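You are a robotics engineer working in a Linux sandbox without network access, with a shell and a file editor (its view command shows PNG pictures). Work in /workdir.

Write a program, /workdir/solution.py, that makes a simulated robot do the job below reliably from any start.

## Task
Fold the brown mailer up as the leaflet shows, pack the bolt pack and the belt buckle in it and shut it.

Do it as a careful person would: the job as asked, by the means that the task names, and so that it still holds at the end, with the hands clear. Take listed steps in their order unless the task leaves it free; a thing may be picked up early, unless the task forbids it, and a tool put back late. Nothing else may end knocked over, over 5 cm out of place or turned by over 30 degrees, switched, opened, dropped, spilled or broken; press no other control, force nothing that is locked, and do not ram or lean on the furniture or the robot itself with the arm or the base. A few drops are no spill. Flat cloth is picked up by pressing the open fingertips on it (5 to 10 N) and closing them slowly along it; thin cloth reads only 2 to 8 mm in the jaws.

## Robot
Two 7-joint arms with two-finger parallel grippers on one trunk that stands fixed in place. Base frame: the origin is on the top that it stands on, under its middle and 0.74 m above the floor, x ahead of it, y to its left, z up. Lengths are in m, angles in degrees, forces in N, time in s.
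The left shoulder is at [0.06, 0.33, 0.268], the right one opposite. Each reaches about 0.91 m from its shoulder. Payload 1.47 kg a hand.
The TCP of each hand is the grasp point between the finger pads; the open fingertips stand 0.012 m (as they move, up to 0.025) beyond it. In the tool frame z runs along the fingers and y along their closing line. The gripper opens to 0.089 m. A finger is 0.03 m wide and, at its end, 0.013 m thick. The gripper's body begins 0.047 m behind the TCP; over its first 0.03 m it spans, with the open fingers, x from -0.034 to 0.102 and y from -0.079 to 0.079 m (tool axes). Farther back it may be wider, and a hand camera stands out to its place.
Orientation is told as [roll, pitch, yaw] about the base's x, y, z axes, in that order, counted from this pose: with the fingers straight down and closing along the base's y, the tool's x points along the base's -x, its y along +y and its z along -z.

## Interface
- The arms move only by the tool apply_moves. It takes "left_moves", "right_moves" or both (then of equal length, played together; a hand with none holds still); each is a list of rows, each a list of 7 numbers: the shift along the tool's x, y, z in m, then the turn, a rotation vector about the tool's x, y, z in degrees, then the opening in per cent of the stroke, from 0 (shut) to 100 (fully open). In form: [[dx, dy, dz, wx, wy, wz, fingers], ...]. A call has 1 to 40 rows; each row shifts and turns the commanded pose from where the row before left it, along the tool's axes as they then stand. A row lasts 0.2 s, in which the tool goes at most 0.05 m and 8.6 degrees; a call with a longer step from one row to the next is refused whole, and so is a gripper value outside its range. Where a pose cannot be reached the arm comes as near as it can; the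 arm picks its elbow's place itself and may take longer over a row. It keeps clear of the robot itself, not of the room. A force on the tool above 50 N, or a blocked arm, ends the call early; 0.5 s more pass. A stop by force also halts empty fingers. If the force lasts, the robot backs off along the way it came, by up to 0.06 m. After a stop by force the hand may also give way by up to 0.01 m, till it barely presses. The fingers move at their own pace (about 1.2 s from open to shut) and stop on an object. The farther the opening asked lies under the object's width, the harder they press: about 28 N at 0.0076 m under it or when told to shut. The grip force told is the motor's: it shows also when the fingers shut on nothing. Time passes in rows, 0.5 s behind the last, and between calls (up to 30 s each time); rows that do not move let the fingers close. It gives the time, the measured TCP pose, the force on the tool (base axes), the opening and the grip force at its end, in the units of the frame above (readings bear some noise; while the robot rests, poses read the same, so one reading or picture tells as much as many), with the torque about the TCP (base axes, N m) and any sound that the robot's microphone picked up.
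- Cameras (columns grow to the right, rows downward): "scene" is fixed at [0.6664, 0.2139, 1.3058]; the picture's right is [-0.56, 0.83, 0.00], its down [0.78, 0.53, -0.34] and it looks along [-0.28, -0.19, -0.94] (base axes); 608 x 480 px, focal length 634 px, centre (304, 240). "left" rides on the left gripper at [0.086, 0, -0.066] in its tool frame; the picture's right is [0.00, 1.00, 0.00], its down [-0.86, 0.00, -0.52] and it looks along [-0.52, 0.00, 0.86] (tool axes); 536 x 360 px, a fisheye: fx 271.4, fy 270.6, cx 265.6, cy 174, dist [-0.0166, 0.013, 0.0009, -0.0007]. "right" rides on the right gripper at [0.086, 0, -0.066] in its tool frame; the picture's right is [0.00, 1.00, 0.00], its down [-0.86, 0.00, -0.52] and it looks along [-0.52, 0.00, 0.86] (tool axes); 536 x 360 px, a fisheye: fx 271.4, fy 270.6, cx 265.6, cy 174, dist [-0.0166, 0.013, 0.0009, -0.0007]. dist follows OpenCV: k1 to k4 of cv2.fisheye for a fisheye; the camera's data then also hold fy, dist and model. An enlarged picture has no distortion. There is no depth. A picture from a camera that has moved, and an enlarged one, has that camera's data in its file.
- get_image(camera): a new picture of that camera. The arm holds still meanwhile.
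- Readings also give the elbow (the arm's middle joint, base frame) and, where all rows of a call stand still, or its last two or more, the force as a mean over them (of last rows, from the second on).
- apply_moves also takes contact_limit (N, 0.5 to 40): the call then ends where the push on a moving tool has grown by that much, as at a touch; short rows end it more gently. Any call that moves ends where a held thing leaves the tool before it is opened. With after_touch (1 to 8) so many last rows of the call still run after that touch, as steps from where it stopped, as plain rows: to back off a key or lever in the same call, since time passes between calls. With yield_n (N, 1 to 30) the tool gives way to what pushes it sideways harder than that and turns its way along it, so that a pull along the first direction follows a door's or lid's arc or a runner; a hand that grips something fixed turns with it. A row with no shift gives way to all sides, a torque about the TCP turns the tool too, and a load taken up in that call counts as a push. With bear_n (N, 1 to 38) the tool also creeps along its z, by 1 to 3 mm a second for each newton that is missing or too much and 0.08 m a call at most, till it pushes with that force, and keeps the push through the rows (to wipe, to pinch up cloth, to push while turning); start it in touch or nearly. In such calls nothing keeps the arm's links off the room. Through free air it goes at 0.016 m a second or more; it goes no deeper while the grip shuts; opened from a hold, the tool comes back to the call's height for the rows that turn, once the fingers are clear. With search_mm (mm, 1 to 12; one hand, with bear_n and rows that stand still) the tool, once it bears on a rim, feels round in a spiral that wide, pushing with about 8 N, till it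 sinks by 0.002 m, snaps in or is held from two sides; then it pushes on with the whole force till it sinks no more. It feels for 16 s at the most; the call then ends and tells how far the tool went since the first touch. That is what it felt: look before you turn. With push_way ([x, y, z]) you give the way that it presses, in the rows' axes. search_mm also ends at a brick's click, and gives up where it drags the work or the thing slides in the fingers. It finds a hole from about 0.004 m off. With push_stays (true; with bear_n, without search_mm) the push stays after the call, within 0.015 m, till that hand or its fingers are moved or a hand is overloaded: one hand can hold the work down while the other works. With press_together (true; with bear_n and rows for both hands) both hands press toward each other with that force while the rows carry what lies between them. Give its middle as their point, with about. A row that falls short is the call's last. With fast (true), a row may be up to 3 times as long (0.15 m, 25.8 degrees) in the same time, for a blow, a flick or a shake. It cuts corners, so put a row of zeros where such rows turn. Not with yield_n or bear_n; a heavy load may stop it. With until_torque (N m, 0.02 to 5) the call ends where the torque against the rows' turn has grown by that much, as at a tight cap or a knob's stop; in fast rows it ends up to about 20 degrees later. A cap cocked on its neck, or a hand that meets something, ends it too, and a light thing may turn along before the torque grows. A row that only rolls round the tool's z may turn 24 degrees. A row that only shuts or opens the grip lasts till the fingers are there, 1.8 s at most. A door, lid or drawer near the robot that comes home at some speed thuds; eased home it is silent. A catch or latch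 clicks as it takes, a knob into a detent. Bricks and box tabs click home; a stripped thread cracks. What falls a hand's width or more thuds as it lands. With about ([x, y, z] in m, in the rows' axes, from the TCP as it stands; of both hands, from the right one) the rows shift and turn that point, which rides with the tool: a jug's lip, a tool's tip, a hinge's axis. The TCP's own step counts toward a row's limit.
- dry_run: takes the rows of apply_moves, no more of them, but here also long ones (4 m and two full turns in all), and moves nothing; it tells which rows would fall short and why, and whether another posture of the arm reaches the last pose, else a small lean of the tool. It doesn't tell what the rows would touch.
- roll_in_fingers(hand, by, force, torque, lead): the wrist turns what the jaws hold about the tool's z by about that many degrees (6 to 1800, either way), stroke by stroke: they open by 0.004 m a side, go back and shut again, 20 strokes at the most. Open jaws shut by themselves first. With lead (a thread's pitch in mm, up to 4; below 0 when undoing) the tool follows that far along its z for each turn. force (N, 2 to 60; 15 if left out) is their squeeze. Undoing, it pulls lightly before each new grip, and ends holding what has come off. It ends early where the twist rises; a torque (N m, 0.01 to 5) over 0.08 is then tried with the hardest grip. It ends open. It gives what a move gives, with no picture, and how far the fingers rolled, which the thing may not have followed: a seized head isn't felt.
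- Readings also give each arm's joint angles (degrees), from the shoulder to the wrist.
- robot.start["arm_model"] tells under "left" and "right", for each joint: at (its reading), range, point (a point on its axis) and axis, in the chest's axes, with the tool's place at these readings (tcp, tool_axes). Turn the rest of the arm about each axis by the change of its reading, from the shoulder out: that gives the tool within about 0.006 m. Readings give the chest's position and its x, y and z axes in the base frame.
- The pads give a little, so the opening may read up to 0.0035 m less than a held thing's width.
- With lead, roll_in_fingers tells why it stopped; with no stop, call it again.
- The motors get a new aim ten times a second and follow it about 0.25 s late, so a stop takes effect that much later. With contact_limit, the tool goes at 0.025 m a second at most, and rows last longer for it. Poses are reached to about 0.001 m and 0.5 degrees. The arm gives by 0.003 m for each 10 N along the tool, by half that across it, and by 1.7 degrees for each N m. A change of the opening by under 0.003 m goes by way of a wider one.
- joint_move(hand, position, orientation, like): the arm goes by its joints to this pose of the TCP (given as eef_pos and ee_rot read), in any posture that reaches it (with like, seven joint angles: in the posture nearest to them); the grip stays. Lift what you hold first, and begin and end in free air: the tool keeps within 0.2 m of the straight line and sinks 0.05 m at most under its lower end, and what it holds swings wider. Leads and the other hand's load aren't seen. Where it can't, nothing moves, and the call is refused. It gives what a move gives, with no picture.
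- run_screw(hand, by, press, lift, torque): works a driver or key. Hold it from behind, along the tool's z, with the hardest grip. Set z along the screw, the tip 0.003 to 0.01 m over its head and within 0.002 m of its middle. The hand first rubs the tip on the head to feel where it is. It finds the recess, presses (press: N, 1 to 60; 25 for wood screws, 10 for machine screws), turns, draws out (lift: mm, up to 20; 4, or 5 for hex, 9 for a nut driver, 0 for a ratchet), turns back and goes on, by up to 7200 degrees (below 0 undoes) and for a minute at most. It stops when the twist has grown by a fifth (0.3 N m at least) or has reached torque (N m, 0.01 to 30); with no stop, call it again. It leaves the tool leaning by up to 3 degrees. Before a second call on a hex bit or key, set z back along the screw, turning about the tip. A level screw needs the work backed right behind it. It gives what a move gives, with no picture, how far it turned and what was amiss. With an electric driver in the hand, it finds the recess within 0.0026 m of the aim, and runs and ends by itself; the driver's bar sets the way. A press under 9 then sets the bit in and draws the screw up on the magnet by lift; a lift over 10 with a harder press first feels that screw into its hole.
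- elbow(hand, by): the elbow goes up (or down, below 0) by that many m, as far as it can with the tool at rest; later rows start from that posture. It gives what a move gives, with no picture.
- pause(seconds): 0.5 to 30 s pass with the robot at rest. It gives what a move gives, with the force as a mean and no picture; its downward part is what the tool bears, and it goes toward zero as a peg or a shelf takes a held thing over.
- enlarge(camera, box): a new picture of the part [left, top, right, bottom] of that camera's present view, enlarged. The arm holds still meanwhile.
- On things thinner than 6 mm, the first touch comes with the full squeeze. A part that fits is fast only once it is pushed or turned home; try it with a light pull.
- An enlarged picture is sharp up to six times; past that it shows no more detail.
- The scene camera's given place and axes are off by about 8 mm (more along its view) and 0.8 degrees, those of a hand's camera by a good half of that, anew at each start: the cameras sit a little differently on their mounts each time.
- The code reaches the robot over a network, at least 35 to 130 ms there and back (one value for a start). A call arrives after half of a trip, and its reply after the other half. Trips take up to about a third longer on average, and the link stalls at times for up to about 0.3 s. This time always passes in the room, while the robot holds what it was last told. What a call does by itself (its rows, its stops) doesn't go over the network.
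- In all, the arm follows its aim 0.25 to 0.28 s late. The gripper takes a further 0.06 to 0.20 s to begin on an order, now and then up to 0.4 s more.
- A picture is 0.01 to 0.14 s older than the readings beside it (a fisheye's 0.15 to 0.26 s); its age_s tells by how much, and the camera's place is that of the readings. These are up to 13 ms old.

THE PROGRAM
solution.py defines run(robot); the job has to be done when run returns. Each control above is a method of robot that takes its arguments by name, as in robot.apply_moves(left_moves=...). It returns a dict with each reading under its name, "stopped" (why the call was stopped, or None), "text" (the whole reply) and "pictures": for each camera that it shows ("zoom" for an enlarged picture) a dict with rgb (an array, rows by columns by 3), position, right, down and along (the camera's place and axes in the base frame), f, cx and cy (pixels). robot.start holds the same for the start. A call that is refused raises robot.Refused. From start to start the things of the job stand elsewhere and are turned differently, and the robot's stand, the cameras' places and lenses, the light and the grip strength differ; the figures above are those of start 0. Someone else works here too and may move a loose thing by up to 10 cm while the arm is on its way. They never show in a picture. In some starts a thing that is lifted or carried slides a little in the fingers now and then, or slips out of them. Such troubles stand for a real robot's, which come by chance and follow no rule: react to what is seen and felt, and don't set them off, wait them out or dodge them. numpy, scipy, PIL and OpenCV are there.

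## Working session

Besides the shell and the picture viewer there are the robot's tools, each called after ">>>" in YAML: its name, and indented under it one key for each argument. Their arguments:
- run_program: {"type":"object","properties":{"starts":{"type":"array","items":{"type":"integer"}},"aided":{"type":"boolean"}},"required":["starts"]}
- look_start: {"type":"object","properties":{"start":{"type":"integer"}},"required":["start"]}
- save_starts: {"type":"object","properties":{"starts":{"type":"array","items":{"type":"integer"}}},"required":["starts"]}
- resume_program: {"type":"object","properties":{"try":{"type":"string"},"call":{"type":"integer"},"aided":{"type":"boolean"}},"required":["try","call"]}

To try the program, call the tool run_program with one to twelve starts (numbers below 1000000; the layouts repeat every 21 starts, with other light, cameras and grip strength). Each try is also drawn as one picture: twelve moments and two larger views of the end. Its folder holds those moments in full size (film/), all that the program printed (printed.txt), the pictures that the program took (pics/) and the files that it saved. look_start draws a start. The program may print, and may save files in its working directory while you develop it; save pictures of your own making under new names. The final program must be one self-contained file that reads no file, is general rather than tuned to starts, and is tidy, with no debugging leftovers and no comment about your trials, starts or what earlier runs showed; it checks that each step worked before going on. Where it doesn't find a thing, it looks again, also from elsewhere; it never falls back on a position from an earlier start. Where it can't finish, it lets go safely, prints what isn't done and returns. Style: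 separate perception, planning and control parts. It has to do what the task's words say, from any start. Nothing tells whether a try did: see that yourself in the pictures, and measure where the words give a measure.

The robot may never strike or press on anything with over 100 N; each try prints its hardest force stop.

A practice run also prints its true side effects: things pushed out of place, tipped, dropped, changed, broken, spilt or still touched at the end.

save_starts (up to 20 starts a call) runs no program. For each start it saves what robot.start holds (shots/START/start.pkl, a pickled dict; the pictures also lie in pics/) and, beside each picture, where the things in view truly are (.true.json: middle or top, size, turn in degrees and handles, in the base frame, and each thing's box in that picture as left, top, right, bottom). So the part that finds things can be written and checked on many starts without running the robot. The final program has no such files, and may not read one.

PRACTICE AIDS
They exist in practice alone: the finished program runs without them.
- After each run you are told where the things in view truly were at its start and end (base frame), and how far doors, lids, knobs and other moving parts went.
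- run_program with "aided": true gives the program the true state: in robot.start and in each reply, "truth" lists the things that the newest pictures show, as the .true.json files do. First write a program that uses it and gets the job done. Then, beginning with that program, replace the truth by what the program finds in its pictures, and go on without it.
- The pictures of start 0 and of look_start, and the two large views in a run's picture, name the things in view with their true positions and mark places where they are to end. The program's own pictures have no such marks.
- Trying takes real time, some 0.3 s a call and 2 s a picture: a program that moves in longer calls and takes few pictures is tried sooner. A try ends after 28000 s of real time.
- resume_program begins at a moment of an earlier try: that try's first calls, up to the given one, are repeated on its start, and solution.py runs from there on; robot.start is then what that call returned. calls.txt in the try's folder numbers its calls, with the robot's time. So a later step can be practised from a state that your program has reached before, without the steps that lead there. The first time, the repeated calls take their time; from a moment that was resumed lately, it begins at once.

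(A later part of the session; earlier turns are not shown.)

```bash
cd /workdir && cat src/f_job.py
```

```text
# ====================================================================== the job

class Job:
    """The steps of the job. The left hand holds the mailer and the right hand folds it."""

    def __init__(self, robot):
        self.arms = Arms(robot, Room())
        self.eyes = Eyes(self.arms)
        self.mailer, self.items = Mailer(), [bolt_pack(), belt_buckle()]
        self.shift, self.bulge = 0., (0, 0)
        self.side = 0          # the side of the mailer that faces the right arm, once it is at a work place
        self.clicks_before = {}    # for each side wall that has been begun
        self.hold = None       # while the left hand holds the front wall: its pose for an angle of that wall

    @property
    def room(self):
        return self.arms.room

    @property
    def box(self):
        return self.mailer.frame

    def steps(self):
        """Each step: its name, the folds to look at again before another try, the method and its arguments."""
        pack, buckle = self.items
        return [('measuring the table', None, self.measure_table),
                ('looking round', None, self.survey),
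                ('folding the front wall', None, self.raise_front_wall),
                ('folding the back wall', ['back', 'lid'], self.raise_back_wall),
                ('folding the first ears', [], self.fold_ears, 1),
                ('setting the back wall upright', ['back', 'lid'], self.tilt_lid, True),
                ('locking the first side wall', [], self.roll_wall, 1),
                ('laying the lid back', ['lid'], self.tilt_lid, False),
                ('turning the mailer round', None, self.turn_round, 1),
                ('folding the second ears', [], self.fold_ears, -1),
                ('locking the second side wall', [], self.roll_wall, -1),
                ('folding the tuck flap', ['lid', 'tuck'], self.fold_tuck, -1),
                ('folding the first wing', ['lid', ('wing', -1)], self.fold_wing, -1, False),
                ('turning the mailer back', None, self.turn_round, -1),
                ('packing the bolt pack', [], self.pack, pack, .03),
                ('packing the belt buckle', [], self.pack, buckle, -.031),
                ('folding the second wing', ['lid', ('wing', 1)], self.fold_wing, 1, True),
                ('shutting the lid', ['lid', 'tuck'], self.shut)]

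    # ------------------------------------------------------------------ helpers

    def right(self, stroke, *names, **options):
        for name in names:
            self.arms.move('right', stroke[name], **options)

    def pinch(self, stroke, what):
        """Goes the stroke's approach and shuts the right hand on a single layer of card."""
        self.right(stroke, 'approach')
        self.arms.grip('right', 0)
        self.arms.feel('right', what, .0015, .006)

    def mind(self):
        """Has the arms keep clear of the mailer as it stands now."""
        placed = self.mailer.placements()
        self.room.work = [('tray', self.box.axes, self.box.origin, ((-.145, -.07, -1), (.145, .07, .07)))]
        self.room.work += [('lid', *placed[i], self.mailer.slabs[i].bounds) for i in self.mailer.branch('lid')]

    def look(self, *folds):
        """Sees where the mailer is, and how the named folds stand."""
        self.mind()
        azimuth = self.box.yaw + {1: -20, -1: 200}[self.side] if self.side else -45
        self.eyes.find_mailer(self.mailer, azimuth, folds)
        self.mind()

    def check(self, folds):
        """`folds` gives the angle that each fold should have now and the least that will do."""
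        for key, (angle, _) in folds.items():
            self.mailer[key] = angle
        self.look(*folds)
        for key, (_, least) in folds.items():
            if self.mailer[key] < least:
                raise Trouble(f'the {key if isinstance(key, str) else key[0]} panel stands at {self.mailer[key]:.0f} degrees')

    def take_hold(self, side, **grip):
        """Has the left hand hold the mailer by its front wall, upright, at the work place for this side.

        Where the left hand cannot fetch the mailer, the right hand brings it."""
        goal = work_place(self.room, side, self.shift)
        for _ in range(7):
            by = wrap(goal.yaw - self.box.yaw)
            there = np.linalg.norm(goal.origin - self.box.origin) < (.02 if self.hold else .01) and abs(by) < (7 if self.hold else 4)
            if self.hold and self.hold.keywords == grip and there and self.arms.opening('left') > .0015:
                return
            if self.hold:
                self.let_go()
                self.look('front')
                continue
            frames = [self.box] + ([] if there else slide(self.box, goal, by, (0, 0) if self.side else self.bulge))
            frames, angle = [frame.mirrored(side) for frame in frames], min(self.mailer['front'], 86)
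            self.arms.park('right')
            try:
                arm, stroke = 'left', self.arms.prepare('left', carry_stroke(frames, angle, grip), margin=.005 if there else .012)
            except NoWay:
                self.arms.park('left')
                arm, stroke = 'right', self.arms.prepare('right', carry_stroke(frames, angle, dict(u=.035, lean=0)), either_way=True)
            try:
                self.arms.reach(arm, stroke['approach'])
                self.arms.grip(arm, 0)
                self.arms.feel(arm, 'the front wall', .0015, .006)
                self.arms.move(arm, stroke['carry'], step=.02, carrying=True)
                self.mailer.put(frames[-1])
                self.mailer['front'], self.side = 90, side
                if arm == 'left':
                    self.hold = partial(holder, frames[-1], **grip)
                else:
                    self.arms.move(arm, stroke['leave'], step=.02)
                    self.mailer['front'] = angle
            except Trouble as trouble:
                print(trouble)
                self.arms.withdraw(arm)
                self.arms.park(arm)
            self.look('front')
        raise Trouble('the mailer does not come to its work place')

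    def recover(self):
        """After trouble, sets down what a hand carries and takes the hands out of the work; the holding hand stays."""
        for arm in ('right',) if self.hold else ('right', 'left'):
            hand = self.arms.aim[arm]
            if hand.width == 0 and self.arms.opening(arm) > .035:
                with suppress(Trouble):
                    self.arms.move(arm, [hand.shifted((.025 - hand.p[2]) * UP)], step=.005, contact_limit=4.)
                self.arms.withdraw(arm)
            elif self.room.gaps(arm, self.arms.joints(arm), None).min() < .015:
                self.arms.withdraw(arm)

    def let_go(self):
        if self.hold:
            hold, self.hold = self.hold, None
            self.arms.move('left', [hold(87)])
            self.arms.grip('left', .056)
            self.mailer['front'] = 90 if self.mailer.fixed else 65
            self.arms.move('left', [self.arms.aim['left'].backed(.08)], step=.02)
            self.arms.park('left')

    # ------------------------------------------------------------------ steps

    def measure_table(self):
        """Measures the right camera and the table, which tells where the shelf is. Till then the left arm keeps still."""
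        pictures = list(islice(self.eyes.pictures('right', (.2, .22, 0), [(-90, 45), (-110, 45), (-70, 40), (-90, 32)], .52), 1))
        pictures += self.eyes.calibrate('right', self.mailer)
        self.arms.room = Room(table_edge(pictures, 0, np.arange(-.4, .36, .004)), table_edge(pictures, 1, np.arange(.12, .3, .002)))

    def survey(self):
        """Measures the left camera and finds the things to be packed."""
        self.arms.park('right')
        self.eyes.calibrate('left', self.mailer)
        for item, y in zip(self.items, (-.28, .3)):
            self.eyes.find_item(item, self.box, (.2, y))
        self.arms.park('left')

    def drag(self):
        goal = pinch_place(self.room, self.box)
        for u in (-.125, .125, 0) if abs(wrap(goal.yaw - self.box.yaw)) > 8 else (0, -.125):
            try:
                stroke = self.arms.prepare('right', drag_stroke(self.room, self.box, goal, u), either_way=True, margin=.012)
                break
            except NoWay:
                continue
        else:
            raise NoWay('the right arm does not reach the blank')
        self.right(stroke, 'approach', step=.02)
        if self.arms.move('right', [self.arms.aim['right'].shifted(-.012 * UP)], step=.003, contact_limit=2.):
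            sink = self.arms.aim['right'].p - stroke['drag'][0].p - .002 * UP
            self.arms.move('right', [hand.shifted(sink) for hand in stroke['drag']], step=.008, swing=4)
            self.mailer.put(stroke_end(self.box, stroke['drag']))
        self.arms.move('right', [self.arms.aim['right'].backed(.1)], step=.02)

    def reach_front_wall(self):
        """Draws the blank forward and round till a finger can get under its front wall. Gives the stroke that folds it."""
        for _ in range(10):
            self.look('front')
            angle = self.mailer['front']
            if self.box.to_base(on_front_wall(.06, 0, .036))[0] > self.room.front + .02 or angle > 25:
                try:
                    strokes = [front_wall_stroke(self.box, skew - self.box.yaw, angle) for skew in (42, 50, 58)]
                    return self.arms.prepare('right', *strokes, margin=.02)
                except NoWay:
                    pass
            self.drag()
        raise Trouble('the blank does not follow the fingers')

    def raise_front_wall(self):
        stroke = self.reach_front_wall()
        self.pinch(stroke, 'the front wall')
        self.right(stroke, 'fold', 'ease', 'leave')
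        self.check({'front': (72, 50)})
        self.shift, self.bulge = way_round(self.room, self.box, self.items)

    def raise_back_wall(self):
        self.take_hold(1, lean=4)
        stroke = self.arms.prepare('right', back_wall_stroke(self.box, *self.lid_angles()))
        self.pinch(stroke, 'the wing')
        self.right(stroke, 'lift')
        self.arms.move('left', [self.hold(85), self.hold(80)])
        self.right(stroke, 'fold')
        self.arms.wait(10)
        self.right(stroke, 'ease', 'leave')
        self.arms.move('left', [self.hold(85), self.hold(90)])
        self.mailer['lid'] = -38
        self.check({'back': (84, 70), 'lid': (-38, -90)})

    def fold_ears(self, side):
        self.take_hold(side)
        box = self.box.mirrored(side)
        for out in (-1, 1):
            stroke = self.arms.prepare('right', ear_stroke(box, out))
            self.right(stroke, 'approach', 'fold')
            self.arms.wait(10)
            self.right(stroke, 'leave')
        self.check({('front ear', side): (88, 55), ('back ear', side): (88, 55)})

    def tilt_lid(self, upright):
        """A lid that leans back draws the back wall with it, whose ear then stands too high for the first side wall."""
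        self.take_hold(1)
        stroke = self.arms.prepare('right', lid_tilt_stroke(self.box, *self.lid_angles(), upright))
        self.pinch(stroke, 'the wing')
        self.right(stroke, 'fold')
        self.arms.wait(.5 if upright else 8)
        self.right(stroke, 'ease', 'leave')
        self.check({'back': (84, 78), 'lid': (0, -20)} if upright else {'lid': (-38, -90)})

    def roll_wall(self, side):
        self.take_hold(side)
        stroke = self.arms.prepare('right', side_wall_stroke(self.box.mirrored(side), side in self.clicks_before))
        clicks = self.clicks_before.setdefault(side, self.arms.clicks)
        self.mailer['outer', side], self.mailer['top', side], self.mailer['inner', side] = 55, 60, 40
        self.right(stroke, 'approach', 'lift')
        for _ in range(3):
            self.right(stroke, 'crease', step=.004)
            self.arms.wait(4)
            self.right(stroke, 'ease', 'roll', step=.006)
            if self.arms.opening('right') < .039 and self.arms.force('right')[2] < 9:
                break
            self.arms.move('right', stroke['roll'][::-1] + stroke['ease'][-1:], step=.006)
        else:
            raise Trouble('the side wall does not roll in')
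        self.right(stroke, 'squeeze', step=.002)
        self.arms.feel('right', 'the rolled side wall', .006, .013)
        self.right(stroke, 'draw', step=.002)
        self.right(stroke, 'release')
        firm_presses = 0
        for shift in (0, 0, .002, -.002):
            press, leave = ([hand.shifted(self.box.axes @ (side * shift, 0, 0)) for hand in stroke[name]] for name in ('press', 'leave'))
            self.arms.move('right', press, step=.004)
            firm_presses += self.arms.force('right')[2] > 15
            self.arms.move('right', leave)
            if firm_presses == 2:
                break
        if self.arms.clicks < clicks + 2:
            raise Trouble('the tabs of the side wall have not clicked')
        self.mailer.fix({(name, side): 90 for name in ('outer', 'top', 'inner', 'front ear', 'back ear')} | {'front': 90, 'back': 85})
        self.look()

    def turn_round(self, side):
        """Turns the mailer by a finished side wall, the lid passing outside, till the other side is at hand."""
        self.let_go()
        self.look()
        goal = work_place(self.room, -side, self.shift)
        goal = Frame(max(goal.x, .26), goal.y, goal.yaw)
        frames = slide(self.box, goal, -side * ((side * (self.box.yaw - goal.yaw) + 90) % 360 - 90))
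        stroke = self.arms.prepare('right', turn_stroke(self.box.mirrored(side), frames), either_way=True)
        self.arms.reach('right', stroke['approach'])
        self.arms.grip('right', 0)
        self.arms.feel('right', 'the side wall', .006, .014)
        self.right(stroke, 'carry', step=.02, swing=7, carrying=True)
        self.right(stroke, 'leave')
        self.mailer.put(goal)
        self.side = -side
        self.look()

    def lid_angles(self):
        return self.mailer['back'], self.mailer['back'] + self.mailer['lid']

    def fold_tuck(self, side):
        stroke = self.arms.prepare('right', tuck_stroke(self.box.mirrored(side), *self.lid_angles()))
        self.pinch(stroke, 'the tuck flap')
        self.right(stroke, 'fold')
        self.arms.wait(3)
        self.right(stroke, 'ease', 'leave')
        self.check({'tuck': (62, 40)})

    def fold_wing(self, side, last):
        """Folds a wing of the lid so that it stays. After the last one, the lid is tipped forwards."""
        self.take_hold(side, **(dict(reach=.036) if last else {}))
        box = self.box.mirrored(side)
        if self.mailer['wing', side] < 25:
            stroke = self.arms.prepare('right', wing_bend_stroke(box, *self.lid_angles()))
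            self.pinch(stroke, 'the wing')
            self.right(stroke, 'fold', 'ease', 'leave')
        stroke = self.arms.prepare('right', wing_squeeze_stroke(box, *self.lid_angles(), last))
        self.right(stroke, 'approach', 'sweep', 'squeeze')
        self.arms.feel('right', 'the wing on the lid', .005, .014)
        if last:
            self.let_go()
            self.right(stroke, 'lower')
            self.mailer['lid'] = 33
        self.arms.wait(10)
        self.right(stroke, 'leave')
        self.check({'lid': (self.mailer['lid'], -90), ('wing', side): (103, 80)})

    def pack(self, item, u):
        """Lays the item across the mailer's floor at u. One that lies awkwardly is first brought into easy reach."""
        others = [other for other in self.items if other is not item]
        for _ in range(6):
            self.eyes.find_item(item, self.box, item.frame.origin, self.box.origin)
            outline = self.box.from_base(item.rim()[:, 0])
            if (outline.min(0)[:2] > (u - .045, -.058)).all() and (outline.max(0)[:2] < (u + .045, .064)).all():
                return
            for arm, stroke, pick in self.hover(item, self.box.to_base((u, 0, 0)), free_spots(self.room, self.box, item, others)):
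                seen = item.frame
                if not locate_item(item, self.eyes.picture(arm), seen.origin, .03, self.box) or abs(wrap(item.frame.yaw - seen.yaw)) > 12:
                    raise Trouble(f'the {item.name} is no longer where it was')
                if self.arms.gets_through(arm, stroke | pick()):
                    self.carry(item, arm, stroke | pick())
                    break
            else:
                self.shove(item, others)
            self.look()
        raise Trouble(f'the {item.name} does not come to lie in the mailer')

    def hover(self, item, place, spots):
        """Brings a hand over the item in one way after another, each with a stroke to its place or else to a free spot."""
        arms = sorted(OTHER, key=lambda arm: -abs(SHOULDER[arm][1] - item.frame.y))
        plans = [(arm, 0, way, True) for way in (1, -1) for arm in arms]
        plans += [(arm, lean, way, False) for lean in (0, 20, -20, 35, -35, 50, -50) for arm in arms for way in (1, -1)]
        for arm, lean, way, packed in plans:
            pick, at = pick_stroke(item, lean, way), AT_PACKING if packed or item.level else AT_TABLE
            if not any(self.arms.postures(arm, [whole(pick)], None, at, .014)):
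                continue
            goals = [[Frame(*place[:2], self.box.yaw - 90 * way)]] if packed else \
                    [[Frame(*spot, item.frame.yaw + spin) for spin in (0, 60, -60, 120, -120)] for spot in spots]
            for group in goals:
                strokes = [pick | rest for goal in group for rest in place_strokes(item, lean, way, self.box, goal, packed)]
                try:
                    stroke = self.arms.prepare_past(arm, strokes, at, .014)
                except NoWay:
                    continue
                yield arm, stroke, partial(pick_stroke, item, lean, way)
                break

    def shove(self, item, others):
        for strokes in shove_strokes(self.room, self.box, item, others):
            for arm in OTHER:
                try:
                    stroke = self.arms.prepare_past(arm, strokes, AT_TABLE, .006)
                except NoWay:
                    continue
                if self.arms.gets_through(arm, stroke):
                    down, push, leave = (stroke[name][0].p for name in ('down', 'push', 'leave'))
                    self.arms.move(arm, stroke['down'], step=.005, contact_limit=4.)
                    self.arms.move(arm, [self.arms.aim[arm].shifted(push - down)], step=.005, contact_limit=10.)
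                    self.arms.move(arm, [self.arms.aim[arm].shifted(leave - push)])
                    item.values[:2] += .7 * (push - down)[:2]
                    return self.arms.park(arm)
        raise NoWay(f'the {item.name} is out of reach')

    def carry(self, item, arm, stroke):
        """Picks the item up and takes it to the goal. If something is in the way there, it is put back."""
        held = f'the {item.name}', item.size[1] - .007, item.size[1] + .004
        self.arms.move(arm, stroke['approach'], step=.02)
        self.arms.reach(arm, stroke['down'], 8.)
        self.arms.grip(arm, 0)
        self.arms.feel(arm, *held)
        self.arms.move(arm, stroke['lift'] + stroke['carry'], step=.02, swing=7, carrying=True)
        self.arms.feel(arm, *held)
        self.arms.move(arm, stroke['lower'], step=.004, contact_limit=4.)
        if self.arms.aim[arm].p[2] > stroke['lower'][0].p[2] + .02:
            self.arms.move(arm, stroke['carry'][::-1] + stroke['lift'], step=.02, swing=7)
            self.arms.move(arm, [stroke['down'][0].opened(0.)], step=.004, contact_limit=4.)
            self.arms.grip(arm, stroke['down'][0].width)
            self.arms.move(arm, stroke['approach'][::-1])
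            return
        above = (self.arms.aim[arm].p[2] - stroke['lower'][0].p[2]) * UP
        self.arms.move(arm, [hand.shifted(above) for hand in stroke['settle']], step=.003)
        self.arms.grip(arm, stroke['leave'][0].width)
        self.arms.move(arm, stroke['leave'][1:])
        item.put(stroke_end(item.frame, stroke['down'] + stroke['settle']))
        self.arms.park(arm)

    def shut(self):
        stop = self.arms.prepare('left', backstop_stroke(self.box), either_way=True)
        self.arms.move('left', stop['approach'])
        stroke = self.arms.prepare('right', shut_stroke(self.box), either_way=True)
        self.right(stroke, 'approach')
        self.right(stroke, 'lead', 'press', step=.004, swing=3)
        self.right(stroke, 'leave')
        self.arms.move('left', stop['leave'])
        self.mailer.fix({('wing', 1): 90, ('wing', -1): 90, 'front': 87, 'back': 86})
        self.mailer['lid'] = 92
        self.mind()
        self.arms.park('left')
        self.check({'lid': (92, 86), 'tuck': (87, 62)})
        self.arms.park('right')


def run(robot):
    job = Job(robot)
    steps = job.steps()
    failures = 0
    while steps and failures < 4:
        name, folds, step, *arguments = steps[0]
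        try:
            if failures:
                job.recover()
                if folds is not None:
                    job.look(*folds)
            step(*arguments)
            steps, failures = steps[1:], 0
        except (Trouble, robot.Refused) as trouble:
            print(f'Trouble in {name}: {trouble}')
            failures += 1
    if steps:
        for way_out in (job.recover, job.let_go):
            try:
                way_out()
            except (Trouble, robot.Refused) as trouble:
                print(f'Trouble in letting go: {trouble}')
        print('Not done: ' + ', '.join(name for name, *_ in steps) + '.')
    else:
        print('The mailer is folded, packed and shut.')
```

```bash
cd /workdir && cat src/e_control.py
```

```text
# ====================================================================== control

class Arms:
    """Moves the arms and keeps the newest readings."""

    def __init__(self, robot, room):
        self.robot, self.room, self.reply = robot, room, robot.start
        self.aim = {}
        for arm in OTHER:
            self.aim[arm] = self.measured(arm)
        self.clicks = 0
        self.begun = {arm: self.joints(arm) for arm in OTHER}      # the posture in which the present stroke began
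        self.shunned = {arm: [] for arm in OTHER}                  # such postures from which the arm did not get through

    def note(self, reply):
        self.reply = reply
        self.clicks += sum(line.count('click') for line in reply['text'].splitlines() if 'heard' in line)

    def measured(self, arm):
        R = Rotation.from_euler('xyz', self.reply[arm + '_ee_rot'], degrees=True).as_matrix() @ FINGERS_DOWN
        width = self.aim[arm].width if arm in self.aim else self.opening(arm)
        return Hand(self.reply[arm + '_eef_pos'], R, width)

    def joints(self, arm):
        return np.array(self.reply[arm + '_joint angles'], float)

    def opening(self, arm):
        return float(np.clip(self.reply[arm + '_gripper_width'], 0, STROKE))

    def force(self, arm):
        return np.array(self.reply[arm + '_ft_force'], float)

    def rows(self, arm, path):
        rows = []
        for last, hand in zip([self.aim[arm]] + path, path):
            spin = np.degrees(Rotation.from_matrix(last.R.T @ hand.R).as_rotvec())
            rows.append([float(x) for x in (*last.R.T @ (hand.p - last.p), *spin, min(100, 100 * hand.width / STROKE))])
        return {arm + '_moves': rows}

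    def gets_through(self, arm, stroke, other_stays=True):
        """Asks the robot itself, and moves nothing."""
        text = self.robot.dry_run(**self.rows(arm, whole(stroke)))['text']
        return 'fall short' not in text or 'other arm' in text and not other_stays

    def move(self, arm, path, step=.012, swing=5, carrying=False, **options):
        """Takes the hand along the path. Tells whether a touch, where one was asked for, ended the move.

        Card may slide out of the fingers, unless the hand is carrying."""
        hands = between([self.aim[arm]] + list(path), step, swing)
        while hands:
            batch, hands = hands[:40], hands[40:]
            self.note(self.robot.apply_moves(**self.rows(arm, batch), **options))
            self.aim[arm] = batch[-1]
            stopped = self.reply['stopped'] or ''
            short = 'out of reach' in self.reply['text']
            if stopped or short:
                self.aim[arm] = self.measured(arm)
            if short or 'blocked' in stopped:
                self.shunned[arm].append(self.begun[arm])
            if 'changed by as much' in stopped:
                return True
            if 'left the tool' in stopped and not carrying:
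                row = re.search(r'row (\d+)', stopped)
                hands = between([self.aim[arm]] + batch[int(row[1]) - 1 if row else -1:] + hands, step, swing)
            elif stopped or short:
                raise Trouble(f'the {arm} arm did not get through: {stopped or "it fell short"}')
        return False

    def reach(self, arm, path, limit=5.):
        """Takes the hand along a path that should be free, and stops if it meets something."""
        if self.move(arm, path, step=.005, contact_limit=limit):
            raise Trouble(f'the {arm} hand has met something in its way')

    def grip(self, arm, width):
        if abs(width - self.aim[arm].width) > .001:
            self.move(arm, [self.aim[arm].opened(width)])

    def postures(self, arm, paths, other, at, margin):
        """Yields the index of a path and a posture to begin it in, the most comfortable first."""
        for score, index, first in best_postures(self.room, arm, paths, self.joints(arm), other, at):
            if score > margin and (len(paths[index]) == 1 or all(np.abs(first - bad).max() > 20 for bad in self.shunned[arm])):
                yield index, first

    def comfort(self, arm, first, path, other, at):
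        track, arrived = follow(arm, first, path)
        return comfort(self.room, arm, track, other, at)[0] if arrived[0] else -np.inf

    def prepare(self, arm, *strokes, either_way=False, at=AT_WORK, margin=.004, aside=-np.inf, clear_of=None):
        """Brings the hand to the start of one of the strokes, in a posture that suits all of it, and gives that stroke.

        With either_way, the hand may also be turned by half a turn about the fingers. The whole arm starts at least
        `aside` out on its own side, and clear of the other arm as it stands or, with clear_of, as it is going to."""
        if self.in_work(arm):
            self.withdraw(arm)
        if either_way:
            strokes += tuple({name: [hand.flipped() for hand in path] for name, path in s.items()} for s in strokes)
        paths, other = [whole(stroke) for stroke in strokes], self.joints(OTHER[arm])
        found = self.postures(arm, paths, other if clear_of is None else clear_of, at, margin)
        for index, first in islice((way for way in found if outwards(arm, way[1]) > aside), 5):
            if self.go_to(arm, first, paths[index][0]):
                as_planned = np.abs(self.joints(arm) - first).max() < 10
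                if len(paths[index]) == 1 or ((as_planned or self.comfort(arm, self.joints(arm), paths[index], other, at) > 0)
                                              and self.gets_through(arm, strokes[index], other_stays=False)):
                    return strokes[index]
                self.shunned[arm].append(first)
        raise NoWay(f'the {arm} arm finds no way to its work')

    def prepare_past(self, arm, strokes, at, margin):
        """Like prepare, but the other arm first goes to where it leaves the most room."""
        paths, other = [whole(stroke) for stroke in strokes], OTHER[arm]
        for index, first in islice(self.postures(arm, paths, None, at, margin), 1):
            places = [[hand] for place in parking(other, 0.) for hand in (place, place.flipped())]
            parked = [q for _, _, q in best_postures(self.room, other, places, self.joints(other), first, IN_AIR) if outwards(other, q) > .13]
            if parked and self.comfort(arm, first, paths[index], parked[0], at) > margin:
                self.park(other, first)
                return self.prepare(arm, *strokes, at=at, margin=margin)
        raise NoWay(f'the {arm} arm does not reach its work')

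    def park(self, arm, clear_of=None):
        """Takes the arm out of the other's way."""
        places = parking(arm, self.aim[arm].width)
        if clear_of is not None or min(np.linalg.norm(place.p - self.aim[arm].p) for place in places) > .02:
            self.prepare(arm, *(dict(park=[place]) for place in places), either_way=True, at=IN_AIR, aside=.13, clear_of=clear_of)

    def go_to(self, arm, posture, hand):
        """Takes the arm round all obstacles to the posture that has its hand at `hand`. Tells whether there was a way.

        The robot may take up another posture than it is asked to, so each leg is checked from the readings."""
        for _ in range(4):
            route = Route(self.room, arm, self.joints(arm), posture, self.joints(OTHER[arm]))
            for waypoint in route.waypoints:
                if route.clearance(self.joints(arm), waypoint)[0] < .8 * route.wanted:
                    break
                last = waypoint is route.waypoints[-1]
                try:
                    self.swing(arm, waypoint, hand if last else None)
                except self.robot.Refused:
                    return False
                if last:
                    self.begun[arm] = posture
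                    self.grip(arm, hand.width)
                    return True
            else:
                break
        return False

    def swing(self, arm, posture, hand=None):
        """Goes to the posture by the joints, with the hand just at `hand` if that is given. A stopped arm goes back."""
        def go(posture, hand=None):
            (p,), (R,) = tool_pose(arm, posture) if hand is None else ([hand.p], [hand.R])
            self.note(self.robot.joint_move(hand=arm, position=p.tolist(), orientation=roll_pitch_yaw(R), like=posture.tolist()))
            self.aim[arm] = self.measured(arm) if self.reply['stopped'] else Hand(p, R, self.aim[arm].width)
            return self.reply['stopped']
        before = self.joints(arm)
        stopped = go(posture, hand)
        if stopped:
            go(before)
            raise Trouble(f'the {arm} arm was stopped on its way: {stopped}')

    def wait(self, seconds):
        self.note(self.robot.pause(seconds=seconds))

    def feel(self, arm, what, low, high):
        """Checks by the opening that the shut fingers hold what they should."""
        if self.opening(arm) > high:
            self.wait(1)
        if not low < self.opening(arm) < high:
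            raise Trouble(f'the {arm} hand has not got {what}')

    def in_work(self, arm):
        return self.room.depth_in_work(self.aim[arm].p) > .008

    def withdraw(self, arm):
        """Opens the fingers and draws the hand out of the work, backwards or else upwards."""
        self.grip(arm, min(STROKE, max(self.opening(arm) + .012, .035)))
        back = -self.aim[arm].R[:, 2]
        for way in (back, UP, unit(UP + U), unit(back + UP)):
            try:
                self.move(arm, [self.aim[arm].shifted(.08 * way)], step=.008)
            except (Trouble, self.robot.Refused) as trouble:
                print(trouble)
            if not self.in_work(arm):
                return
        raise Trouble(f'the {arm} hand does not come free')


class Eyes:
    """Takes the hands' cameras to where they see things."""

    def __init__(self, arms):
        self.arms, self.mounts = arms, {arm: np.zeros(6) for arm in OTHER}

    def picture(self, arm):
        self.arms.wait(.5)
        data = self.arms.robot.get_image(camera=arm)['pictures'][arm]
        return Picture(data, self.mounts[arm], robot_spheres(self.arms.reply))

    def pictures(self, arm, target, bearings, distance, rolls=(0, 180, 90, -90)):
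        """Pictures of the target, from each of the bearings that the arm can reach."""
        for azimuth, elevation in bearings:
            views = [view_stroke(np.array(target), azimuth, elevation, distance, roll, self.arms.aim[arm].width) for roll in rolls]
            try:
                self.arms.prepare(arm, *views, at=IN_AIR, margin=.015)
                yield self.picture(arm)
            except NoWay:
                continue

    def calibrate(self, arm, mailer):
        """Finds the flat blank, and from several views of it how the camera truly sits on the hand. Gives the pictures."""
        views = ((-.11, (0, -30)), (0, (-100, -140, -70)), (.11, (0, -30)), (0, (100, 50)))
        for elevations in ((73, 60), (56, 66)):
            pictures = []
            for y, azimuths in views:
                bearings = [(handedness(arm) * a, e) for e in elevations for a in azimuths]
                pictures += islice(self.pictures(arm, (.22, handedness(arm) * y, 0), bearings, .38, rolls=(0,)), 1)
            self.mounts[arm][:] = 0
            if len(pictures) > 1:
                search(mailer, pictures, np.arange(.06, .38, .016), np.arange(-.26, .27, .016), range(0, 360, 9))
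                if fit(mailer, pictures, mount=self.mounts[arm]) > .6:
                    return pictures
        raise Trouble('the flat blank is not found')

    def find_mailer(self, mailer, azimuth, folds):
        target = mailer.frame.to_base((0, .03, .02))
        bearings = [(azimuth + a, e) for a, e in ((0, 62), (30, 66), (-30, 66), (0, 48), (70, 70), (-70, 70))]
        if not any(locate_mailer(mailer, picture, folds) for picture in self.pictures('right', target, bearings, .36)):
            raise Trouble('the mailer is not found')

    def find_item(self, item, box, *likely):
        """Looks for the item round the likely places and then all along the table, each time with the arm of that side."""
        along_table = sorted(((.2, y) for y in (-.4, -.17, -.04, .09, .2, .38)), key=lambda place: abs(place[1] - likely[0][1]))
        for middle in (*likely, *along_table):
            arm = 'left' if middle[1] > box.y + .05 else 'right'
            away = np.degrees(np.arctan2(middle[1] - SHOULDER[arm][1], middle[0] - SHOULDER[arm][0]))
            bearings = [(away + a, e) for a, e in ((0, 73), (60, 73), (-60, 73), (0, 55), (90, 55), (-90, 55))]
            self.arms.park(OTHER[arm])
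            for picture in islice(self.pictures(arm, (*middle[:2], 0), bearings, .32), 2):
                if locate_item(item, picture, middle, .16, box):
                    return
        raise Trouble(f'the {item.name} is not found')
```

```bash
cd /workdir && export OMP_NUM_THREADS=1 OPENBLAS_NUM_THREADS=1 && (timeout 560 python dev/t19.py "[3,6,12,14]" > /tmp/t19a.txt 2>&1 &  timeout 560 python dev/t19.py "[16,17,20,1]" > /tmp/t19b.txt 2>&1; wait); tail -30 /tmp/t19a.txt | cut -c1-220; tail -30 /tmp/t19b.txt | cut -c1-220
```

```text
3 t=686 cpu=164 gap=0.009 drag:r=12 drag -0.125 shift 0 (0.06, -0.02) take_hold:l=10 take_hold:l=13 PICK r 0 1 box SHOVE r park:l=14 PICK r 0 1 box The mailer is folded, packed and shut.
6 t=751 cpu=259 gap=0.009 -picturr0 -picturr0 -picturr0 -picturr0 -picturr0 -dragr0 -dragr1 drag 0 -dragr0 drag 0.125 drag 0 shift 0 (0.06, -0.02) take_hold:l=10 take_hold:l=13 PICK r -20 1 spot PICK l 0 1 box SHOVE r PI
12 t=702 cpu=153 gap=0.019 drag -0.125 shift 0 (0.06, -0.02) PICK l 20 -1 spot PICK l 0 1 box PICK l 0 -1 spot PICK r 0 1 box The mailer is folded, packed and shut.
14 t=664 cpu=71 gap=0.016 drag -0.125 shift 0 (0.06, -0.02) PICK l 0 1 box PICK l 0 -1 spot PICK r 0 1 box The mailer is folded, packed and shut.
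16 t=672 cpu=155 gap=0.020 drag -0.125 shift 0 (0.06, -0.02) PICK l 0 1 box PICK r 20 1 spot PICK r 0 1 box The mailer is folded, packed and shut.
17 t=643 cpu=106 gap=0.008 drag -0.125 shift 0.04 (0.06, -0.02) PICK l 0 1 box PICK l 0 1 box The mailer is folded, packed and shut.
20 t=670 cpu=110 gap=0.020 drag -0.125 shift 0 (0.06, -0.02) PICK l 0 1 box PICK l 0 1 spot PICK r 0 1 box The mailer is folded, packed and shut.
1 t=720 cpu=160 gap=0.009 -picturr0 -picturr0 -picturr0 -picturr0 -dragr0 drag 0.125 drag 0 shift 0 (0.06, -0.02) take_hold:l=10 take_hold:l=13 PICK l -20 1 spot PICK r 0 1 box PICK r -20 1 spot PICK r 0 1 box The mailer
```

```bash
cd /workdir && cat src/c_see.py
```

```text
# ====================================================================== perception: pictures

class Picture:
    """A picture of a hand camera, read as maps of colours: 1 for yes, -1 for no, 0 where the robot hides the view.

    `mount` is the camera's own error (shift and turn in its axes), which all its pictures share."""

    def __init__(self, data, mount, robot_spheres):
        self.place, self.mount = np.array(data['position'], float), mount
        self.axes = Rotation.from_matrix(np.array([data['right'], data['down'], data['along']]).T).as_matrix()
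        self.focal, self.centre = np.array([data['f'], data['fy']]), np.array([data['cx'], data['cy']])
        self.lens = [*data['dist'][::-1], 1]
        smooth = cv2.GaussianBlur(data['rgb'].astype(np.float32), (0, 0), .8) + 8
        self.maps = {'clear': self.unhidden(smooth, *robot_spheres)}
        # Colours are told relative to the light blue table, which takes out the camera's cast and exposure.
        colour = np.log(np.dstack([smooth[..., [0, 2]] / smooth[..., 1:2], smooth.mean(2)]))
        table = np.stack(np.meshgrid(np.arange(.02, .31, .004), np.arange(-.5, .39, .004), [0.]), -1).reshape(-1, 3)
        pixels = self.project(table)
        column, row = pixels[self.read('clear', pixels) > .99].astype(int).T
        if len(row) < 500:
            raise NoWay('the table is not in view')
        coolness = colour[row, column] @ (-1, 1, 0)
        bluish = colour[row, column][coolness > np.percentile(coolness, 92) - .1]
        reddish, blue, light = (colour - np.median(bluish, 0)).transpose(2, 0, 1)
        warmth = (reddish - blue) / 2
        is_table = np.minimum((.08 - np.hypot(reddish, blue) / 1.41) / .04, (light + .85) / .2)
        is_card = np.minimum((.1 - np.abs(warmth - .395)) / .03, (light + 1.9) / .2)
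        maps = dict(table=is_table, card=is_card, ground=np.maximum(is_table, is_card), red=(reddish - .65) / .1,
                    blue=(blue - .02) / .03, dark=np.min([-is_table, -light / .2, (.28 - warmth) / .03], 0),
                    white=np.minimum((.08 - np.abs(warmth - .14)) / .03, (light + .7) / .2))
        self.maps.update({name: np.clip(value, -1, 1) * self.maps['clear'] for name, value in maps.items()})
        self.maps.update(warmth=np.clip(warmth, 0, .42) / .2, thing=-self.maps['ground'], other=-self.maps['card'])

    def unhidden(self, image, centres, radii):
        rows, columns = image.shape[:2]
        off = (np.dstack(np.meshgrid(np.arange(1.5, columns, 4), np.arange(1.5, rows, 4))) - self.centre) / self.focal
        angle = np.linalg.norm(off, axis=2, keepdims=True)
        rays = np.dstack([off * np.sinc(angle / np.pi), np.cos(angle)]) @ self.axes.T
        reach = np.linalg.norm(centres - self.place, axis=1)
        far = reach > radii + .025
        hidden = (rays @ (centres - self.place)[far].T > np.sqrt(reach[far] ** 2 - radii[far] ** 2)).any(2)
        clear = cv2.resize((~hidden).astype(np.uint8), (columns, rows), interpolation=cv2.INTER_NEAREST)
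        return cv2.erode(clear * (angle.repeat(4, 0).repeat(4, 1)[:rows, :columns, 0] < 1.08), np.ones((5, 5)),
                         borderValue=0).astype(np.float32)

    @property
    def eye(self):
        return self.place + self.axes @ self.mount[:3]

    def project(self, points):
        d = (points - self.eye) @ (self.axes @ Rotation.from_rotvec(self.mount[3:]).as_matrix())
        off = np.hypot(d[..., 0], d[..., 1]) + 1e-12
        angle = np.minimum(np.arctan2(off, d[..., 2]), 1.5)
        return d[..., :2] * (angle * np.polyval(self.lens, angle ** 2) / off)[..., None] * self.focal + self.centre

    def read(self, name, pixels):
        return ndimage.map_coordinates(self.maps[name], np.moveaxis(pixels[..., ::-1], -1, 0), order=1)

    def at(self, name, points):
        return self.read(name, self.project(points))


# ====================================================================== perception: shapes

class Slab:
    """A convex prism with sample points: `fill` and `outline` on its middle plane, `rim` (point, tangent, outward) on its edges."""

    def __init__(self, outline, low, high, pitch):
        corners = np.array(outline, float)
        corners = corners[cv2.convexHull(corners.astype(np.float32), returnPoints=False)[:, 0]]
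        self.bounds = np.r_[corners.min(0), low], np.r_[corners.max(0), high]
        self.normals, self.offsets, rim = [UP, -UP], [high, -low], []
        for a, b in zip(corners, np.roll(corners, -1, 0)):
            along = unit(np.r_[b - a, 0])
            out, n = np.cross(along, UP), int(np.linalg.norm(b - a) / pitch + .7)
            self.normals.append(out)
            self.offsets.append(out[:2] @ a)
            rim += [(np.r_[a + (b - a) * (i + .5) / n, z], along, out + up * UP)
                    for i in range(n) for z, up in ((low, -1), (high, 1))]
            rim += [(np.r_[p, z], UP, out + way * along) for p, way in ((a, -1), (b, 1))
                    for z in np.arange(low + pitch, high - pitch / 2, 2 * pitch)]
        self.normals, self.offsets, self.rim = np.array(self.normals), np.array(self.offsets), np.array(rim)
        grid = np.stack(np.meshgrid(*(np.arange(a + pitch / 2, b, 1.6 * pitch) for a, b in zip(corners.min(0), corners.max(0))),
                                    [(low + high) / 2]), -1).reshape(-1, 3)
        self.fill = grid[(grid @ self.normals.T < self.offsets).all(1)]
        ring = np.c_[corners, np.full(len(corners), (low + high) / 2)]
        self.outline = np.linspace(ring, np.roll(ring, -1, 0), 5, endpoint=False, axis=1).reshape(-1, 3)

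    def crossed(self, eye, points):
        """Which lines of sight pass through the slab."""
        with np.errstate(divide='ignore', invalid='ignore'):
            rate = (points - eye) @ self.normals.T
            depth = (self.offsets - self.normals @ eye) / rate
        return np.where(rate < 0, depth, 0).max(1) < np.where(rate >= 0, depth, np.inf).min(1)


class Body:
    """Slabs that are placed by `values`: x, y, yaw and whatever else moves."""

    @property
    def frame(self):
        return Frame(*self.values[:3])

    def put(self, frame):
        self.values[:3] = frame.x, frame.y, frame.yaw

    def rim(self):
        return np.concatenate([slab.rim @ R.T + np.outer((1, 0, 0), t) for slab, (R, t) in zip(self.slabs, self.placements())])

    def covers(self, eye, points, but=()):
        return np.any([slab.crossed((eye - t) @ R, (points - t) @ R)
                       for i, (slab, (R, t)) in enumerate(zip(self.slabs, self.placements())) if i not in but], 0)

    def surround(self, eye, gap):
        """Points just outside of the body's silhouette."""
        rim = self.rim()[::3]
        points = rim[:, 0] + gap * rim[:, 2]
        return points[~self.covers(eye, points) & ~self.covers(eye, rim[:, 0] + .0003 * rim[:, 2])]


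class Mailer(Body):
    name, contrast, inside, outside = 'mailer', 'warmth', 'card', 'other'
    slabs = [Slab(panel[3], -CARD / 2, CARD / 2, .006) for panel in PANELS.values()]
    keys = list(PANELS)

    def __init__(self):
        self.values, self.fixed = np.zeros(3 + len(PANELS)), set()

    def fix(self, angles):
        """Notes folds that are locked at these angles."""
        self.fixed |= set(angles)
        for key, angle in angles.items():
            self[key] = angle

    def slot(self, key):
        return 3 + self.keys.index(key)

    def __getitem__(self, key):
        return float(self.values[self.slot(key)])

    def __setitem__(self, key, angle):
        self.values[self.slot(key)] = angle

    def placements(self):
        placed = {None: (self.frame.axes, self.frame.origin + CARD / 2 * UP)}
        creases = np.array([(*panel[2], 0) for panel in PANELS.values()]) * np.radians(self.values[3:, None])
        for (key, (parent, point, _, _)), fold in zip(PANELS.items(), Rotation.from_rotvec(creases).as_matrix()):
            (R, t), point = placed[parent], np.array([*point, 0])
            placed[key] = R @ fold, t + R @ (point - fold @ point)
        return list(placed.values())[1:]

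    def pattern(self, eye):
        fill = np.concatenate([slab.fill @ R.T + t for slab, (R, t) in zip(self.slabs, self.placements())])
        return [('card', fill[::7]), ('other', self.surround(eye, .012)[::2])]

    def branch(self, key):
        """The indices of a panel and of all that hang on it."""
        return [self.keys.index(key)] + [i for child, panel in PANELS.items() if panel[0] == key for i in self.branch(child)]


class Item(Body):
    """A thing to be packed. It is gripped across its width at `grip` along its length; its second mark is on its top alone."""
    contrast, inside, outside = 'thing', 'thing', 'ground'

    def __init__(self, name, size, grip, slabs, marks):
        self.name, self.size, self.grip, self.slabs, self.marks = name, size, grip, slabs, marks
        self.values, self.level, self.upturned = np.zeros(3), 0., False

    def placements(self):
        return [(self.frame.axes, self.frame.origin + self.level * UP)] * len(self.slabs)

    def pattern(self, eye):
        top = [self.level + self.size[2]]
        return [(colour, self.frame.to_base(np.stack(np.meshgrid(np.linspace(*u, 6), np.linspace(*v, 4), top), -1).reshape(-1, 3)))
                for colour, u, v in self.marks[:1 if self.upturned else 2]] + [('ground', self.surround(eye, .008)[::2])]


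def bolt_pack():
    return Item('bolt pack', (.07, .045, .017), 0, [Slab(both_halves([(.035, -.0225), (.035, .0225)], u=-1), 0, .017, .003)],
                [('white', (-.031, .031), (-.02, .005)), ('blue', (-.031, .031), (.012, .02))])


def belt_buckle():
    body = both_halves([(-.011, .014), (.011, .022), (.045, .0225), (.0505, .0175)], v=-1)
    tongue = both_halves([(-.0502, .004), (-.047, .0095), (-.04, .0125), (-.011, .0125)], v=-1)
    return Item('belt buckle', (.098, .046, .022), .025, [Slab(body, .001, .02, .003), Slab(tongue, .009, .012, .003)],
                [('dark', (-.004, .026), (-.013, .013)), ('red', (.035, .045), (-.014, .014))])


# ====================================================================== perception: finding and fitting

def search(body, pictures, xs, ys, yaws):
    """Puts the body where its pattern of colours suits the pictures best, and tells how well: 1 at the most."""
    body.values[:2] = np.mean(xs), np.mean(ys)
    places = np.stack(np.meshgrid(xs, ys, [0.]), -1).reshape(-1, 1, 3)
    best = (-np.inf,)
    for yaw in yaws:
        body.values[2] = yaw
        score = np.mean([picture.at(colour, points - body.frame.origin + places).mean(1)
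                         for picture in pictures for colour, points in body.pattern(picture.eye)], 0)
        best = max(best, (score.max(), *places[score.argmax(), 0, :2], yaw))
    body.values[:3] = best[1:]
    return best[0]


def overlap(mailer, picture):
    """How many pixels of card the mailer's silhouette covers, less those that are something else."""
    outlines = [slab.outline @ R.T + t for slab, (R, t) in zip(mailer.slabs, mailer.placements())]
    pixels = np.round(picture.project(np.concatenate(outlines))).astype(np.int32)
    covered = np.zeros(picture.maps['card'].shape, np.uint8)
    for polygon in np.split(pixels, np.cumsum([len(outline) for outline in outlines[:-1]])):
        cv2.fillPoly(covered, [polygon], 1)
    return picture.maps['card'][covered > 0].sum()


def swing_to_fit(mailer, picture, expected):
    """Turns the folds to where the silhouette suits the picture best. Each stays at its expected angle unless the gain is clear."""
    slots, usual = [mailer.slot(key) for key in expected], np.array(list(expected.values()))
    sizes = np.array([min(100, sum(len(mailer.slabs[i].fill) for i in mailer.branch(key))) for key in expected])
    choices = [[a for a in around(angle, 144, 9) if (-75 if key == 'lid' else -9) < a < 140] for key, angle in expected.items()]

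    def merit(angles):
        mailer.values[slots] = angles
        return overlap(mailer, picture) - sizes @ np.interp(np.abs(angles - usual), (0, 18, 140), (0, 3, 5))
    mailer.values[slots] = max(product(*choices), key=merit)


def match_edges(body, picture, reach):
    """For the rim points on the silhouette: their indices, their normals, the nearest edges in the picture, and which have one."""
    point, along, out = body.rim().transpose(1, 0, 2)
    index = np.flatnonzero(~body.covers(picture.eye, point + .0002 * out) & (picture.at('clear', point) > .99))
    aside = np.cross(along[index], point[index] - picture.eye)
    aside *= np.sign((aside * out[index]).sum(1, keepdims=True)) / np.linalg.norm(aside, axis=1, keepdims=True)
    wide = ~body.covers(picture.eye, point[index] + .006 * aside)
    index, aside = index[wide], aside[wide]
    here = picture.project(point[index])
    normal = (picture.project(point[index] + .001 * along[index]) - here) @ [[0, 1], [-1, 0]]
    normal *= np.sign(((picture.project(point[index] + .001 * aside) - here) * normal).sum(1, keepdims=True))
    normal /= np.linalg.norm(normal, axis=1, keepdims=True) + 1e-12
    steps = np.arange(-reach, reach + .1, .5)

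    def profile(name, shift):
        return picture.read(name, here[:, None] + (steps + shift)[:, None] * normal[:, None])
    drop = profile(body.contrast, -1.5) - profile(body.contrast, 1.5)
    drop *= (profile(body.inside, -3) > 0) & (profile(body.outside, 3) > 0)
    peak = (drop / (1 + (steps / reach) ** 2)).argmax(1)
    weight = np.clip(drop - .6 * drop[np.arange(len(peak)), peak, None], 0, None) * (np.abs(steps - steps[peak, None]) < 2.6)
    offset = weight @ steps / (weight.sum(1) + 1e-9)
    return index, normal, here + offset[:, None] * normal, drop.max(1) > .2


def fit(body, pictures, folds=(), mount=None):
    """Fits the body's place, the named folds and, if given, the camera's mount to the edges in the pictures.

    Tells which share of the silhouette is borne out in the worst picture; 0 if the place stays uncertain."""
    unknowns = [(body.values, i, spread) for i, spread in enumerate((.02, .02, 10))]
    unknowns += [(body.values, body.slot(key), 4) for key in folds]
    unknowns += [(mount, i, .003 if i < 3 else .005) for i in range(6) if mount is not None]
    moved = np.zeros(len(unknowns))

    def misses():
        points = body.rim()[:, 0]
        return [((edge - picture.project(points[index])) * normal).sum(1) + 99 * ~found
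                for picture, (index, normal, edge, found) in zip(pictures, matches)]
    for reach in (16, 12, 8, 5, 4, 3, 3):
        matches = [match_edges(body, picture, reach) for picture in pictures]
        miss, slopes = np.concatenate(misses()), []
        for values, i, spread in unknowns:
            values[i] += spread / 100
            slopes.append(100 * (miss - np.concatenate(misses())))
            values[i] -= spread / 100
        J, step = np.array(slopes).T, np.zeros(len(unknowns))
        for _ in range(6):
            weight = (miss < 50) / (1 + ((miss - J @ step) / (reach / 4)) ** 2) ** 2
            firmness = J.T * weight @ J + np.eye(len(unknowns))
            step = np.linalg.solve(firmness, J.T * weight @ miss - moved)
        moved += step
        for (values, i, spread), change in zip(unknowns, step):
            values[i] += spread * change
    if (np.sqrt(np.diag(np.linalg.inv(firmness))[:3]) > (.05, .05, .12)).any():
        return 0.
    return min((np.abs(miss) < 1.5).sum() / max(len(miss), 50) for miss in misses())


def around(middle, span, step):
    return middle + np.linspace(-span, span, 2 * round(span / step) + 1)


def locate_mailer(mailer, picture, folds):
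    """Finds the mailer near where it is expected, with the named folds at any angle. Tells whether it has."""
    before, angles = mailer.values.copy(), {key: mailer[key] for key in folds}
    loose = [key for key in PANELS if key in folds or mailer[key] and key not in mailer.fixed]
    for span in (0, .13):
        if span:
            search(mailer, [picture], around(before[0], span, .013), around(before[1], span, .013), around(before[2], 48, 6))
        fit(mailer, [picture], loose)
        for _ in range(2):
            swing_to_fit(mailer, picture, angles)
            share = fit(mailer, [picture], loose)
        if share > .6:
            return True
        mailer.values[:] = before
    return False


def locate_item(item, picture, middle, span, box):
    """Finds the item within `span` of `middle`, on the table or in the box. Tells whether it has."""
    expected = item.values.copy()
    for upturned, least_score, least_share in ((False, .45, .45), (True, .75, .65)):
        item.upturned = upturned
        score = search(item, [picture], around(middle[0], span, .007), around(middle[1], span, .007), range(0, 360, 12))
        item.level = CARD * bool((np.abs(box.from_base(item.frame.origin)[:2]) < (.09, HALF_DEPTH)).all())
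        if score > least_score and fit(item, [picture]) > least_share:
            return True
    item.values[:] = expected
    return False


def table_edge(pictures, axis, others):
    """Where the table ends along the base's x or y, from lines of samples at `others` on the other axis."""
    steps = np.arange(.2, .7, .001)
    points = np.zeros((len(steps), len(others), 3))
    points[..., axis], points[..., 1 - axis] = steps[:, None], others
    drops = np.zeros(len(steps))
    for picture in pictures:
        if picture.eye[axis] < .3:
            table, clear = picture.at('table', points), picture.at('clear', points) > .99
            drops[6:-6] += ((table[:-12] - table[12:]) * (clear[:-12] & clear[12:])).sum(1)
    if drops.max() < .2 * len(others):
        raise Trouble("the table's edge is not found")
    near = np.abs(steps - steps[drops.argmax()]) < .012
    return float(np.average(steps[near], weights=np.clip(drops[near] - drops.max() / 2, 0, None)))
```

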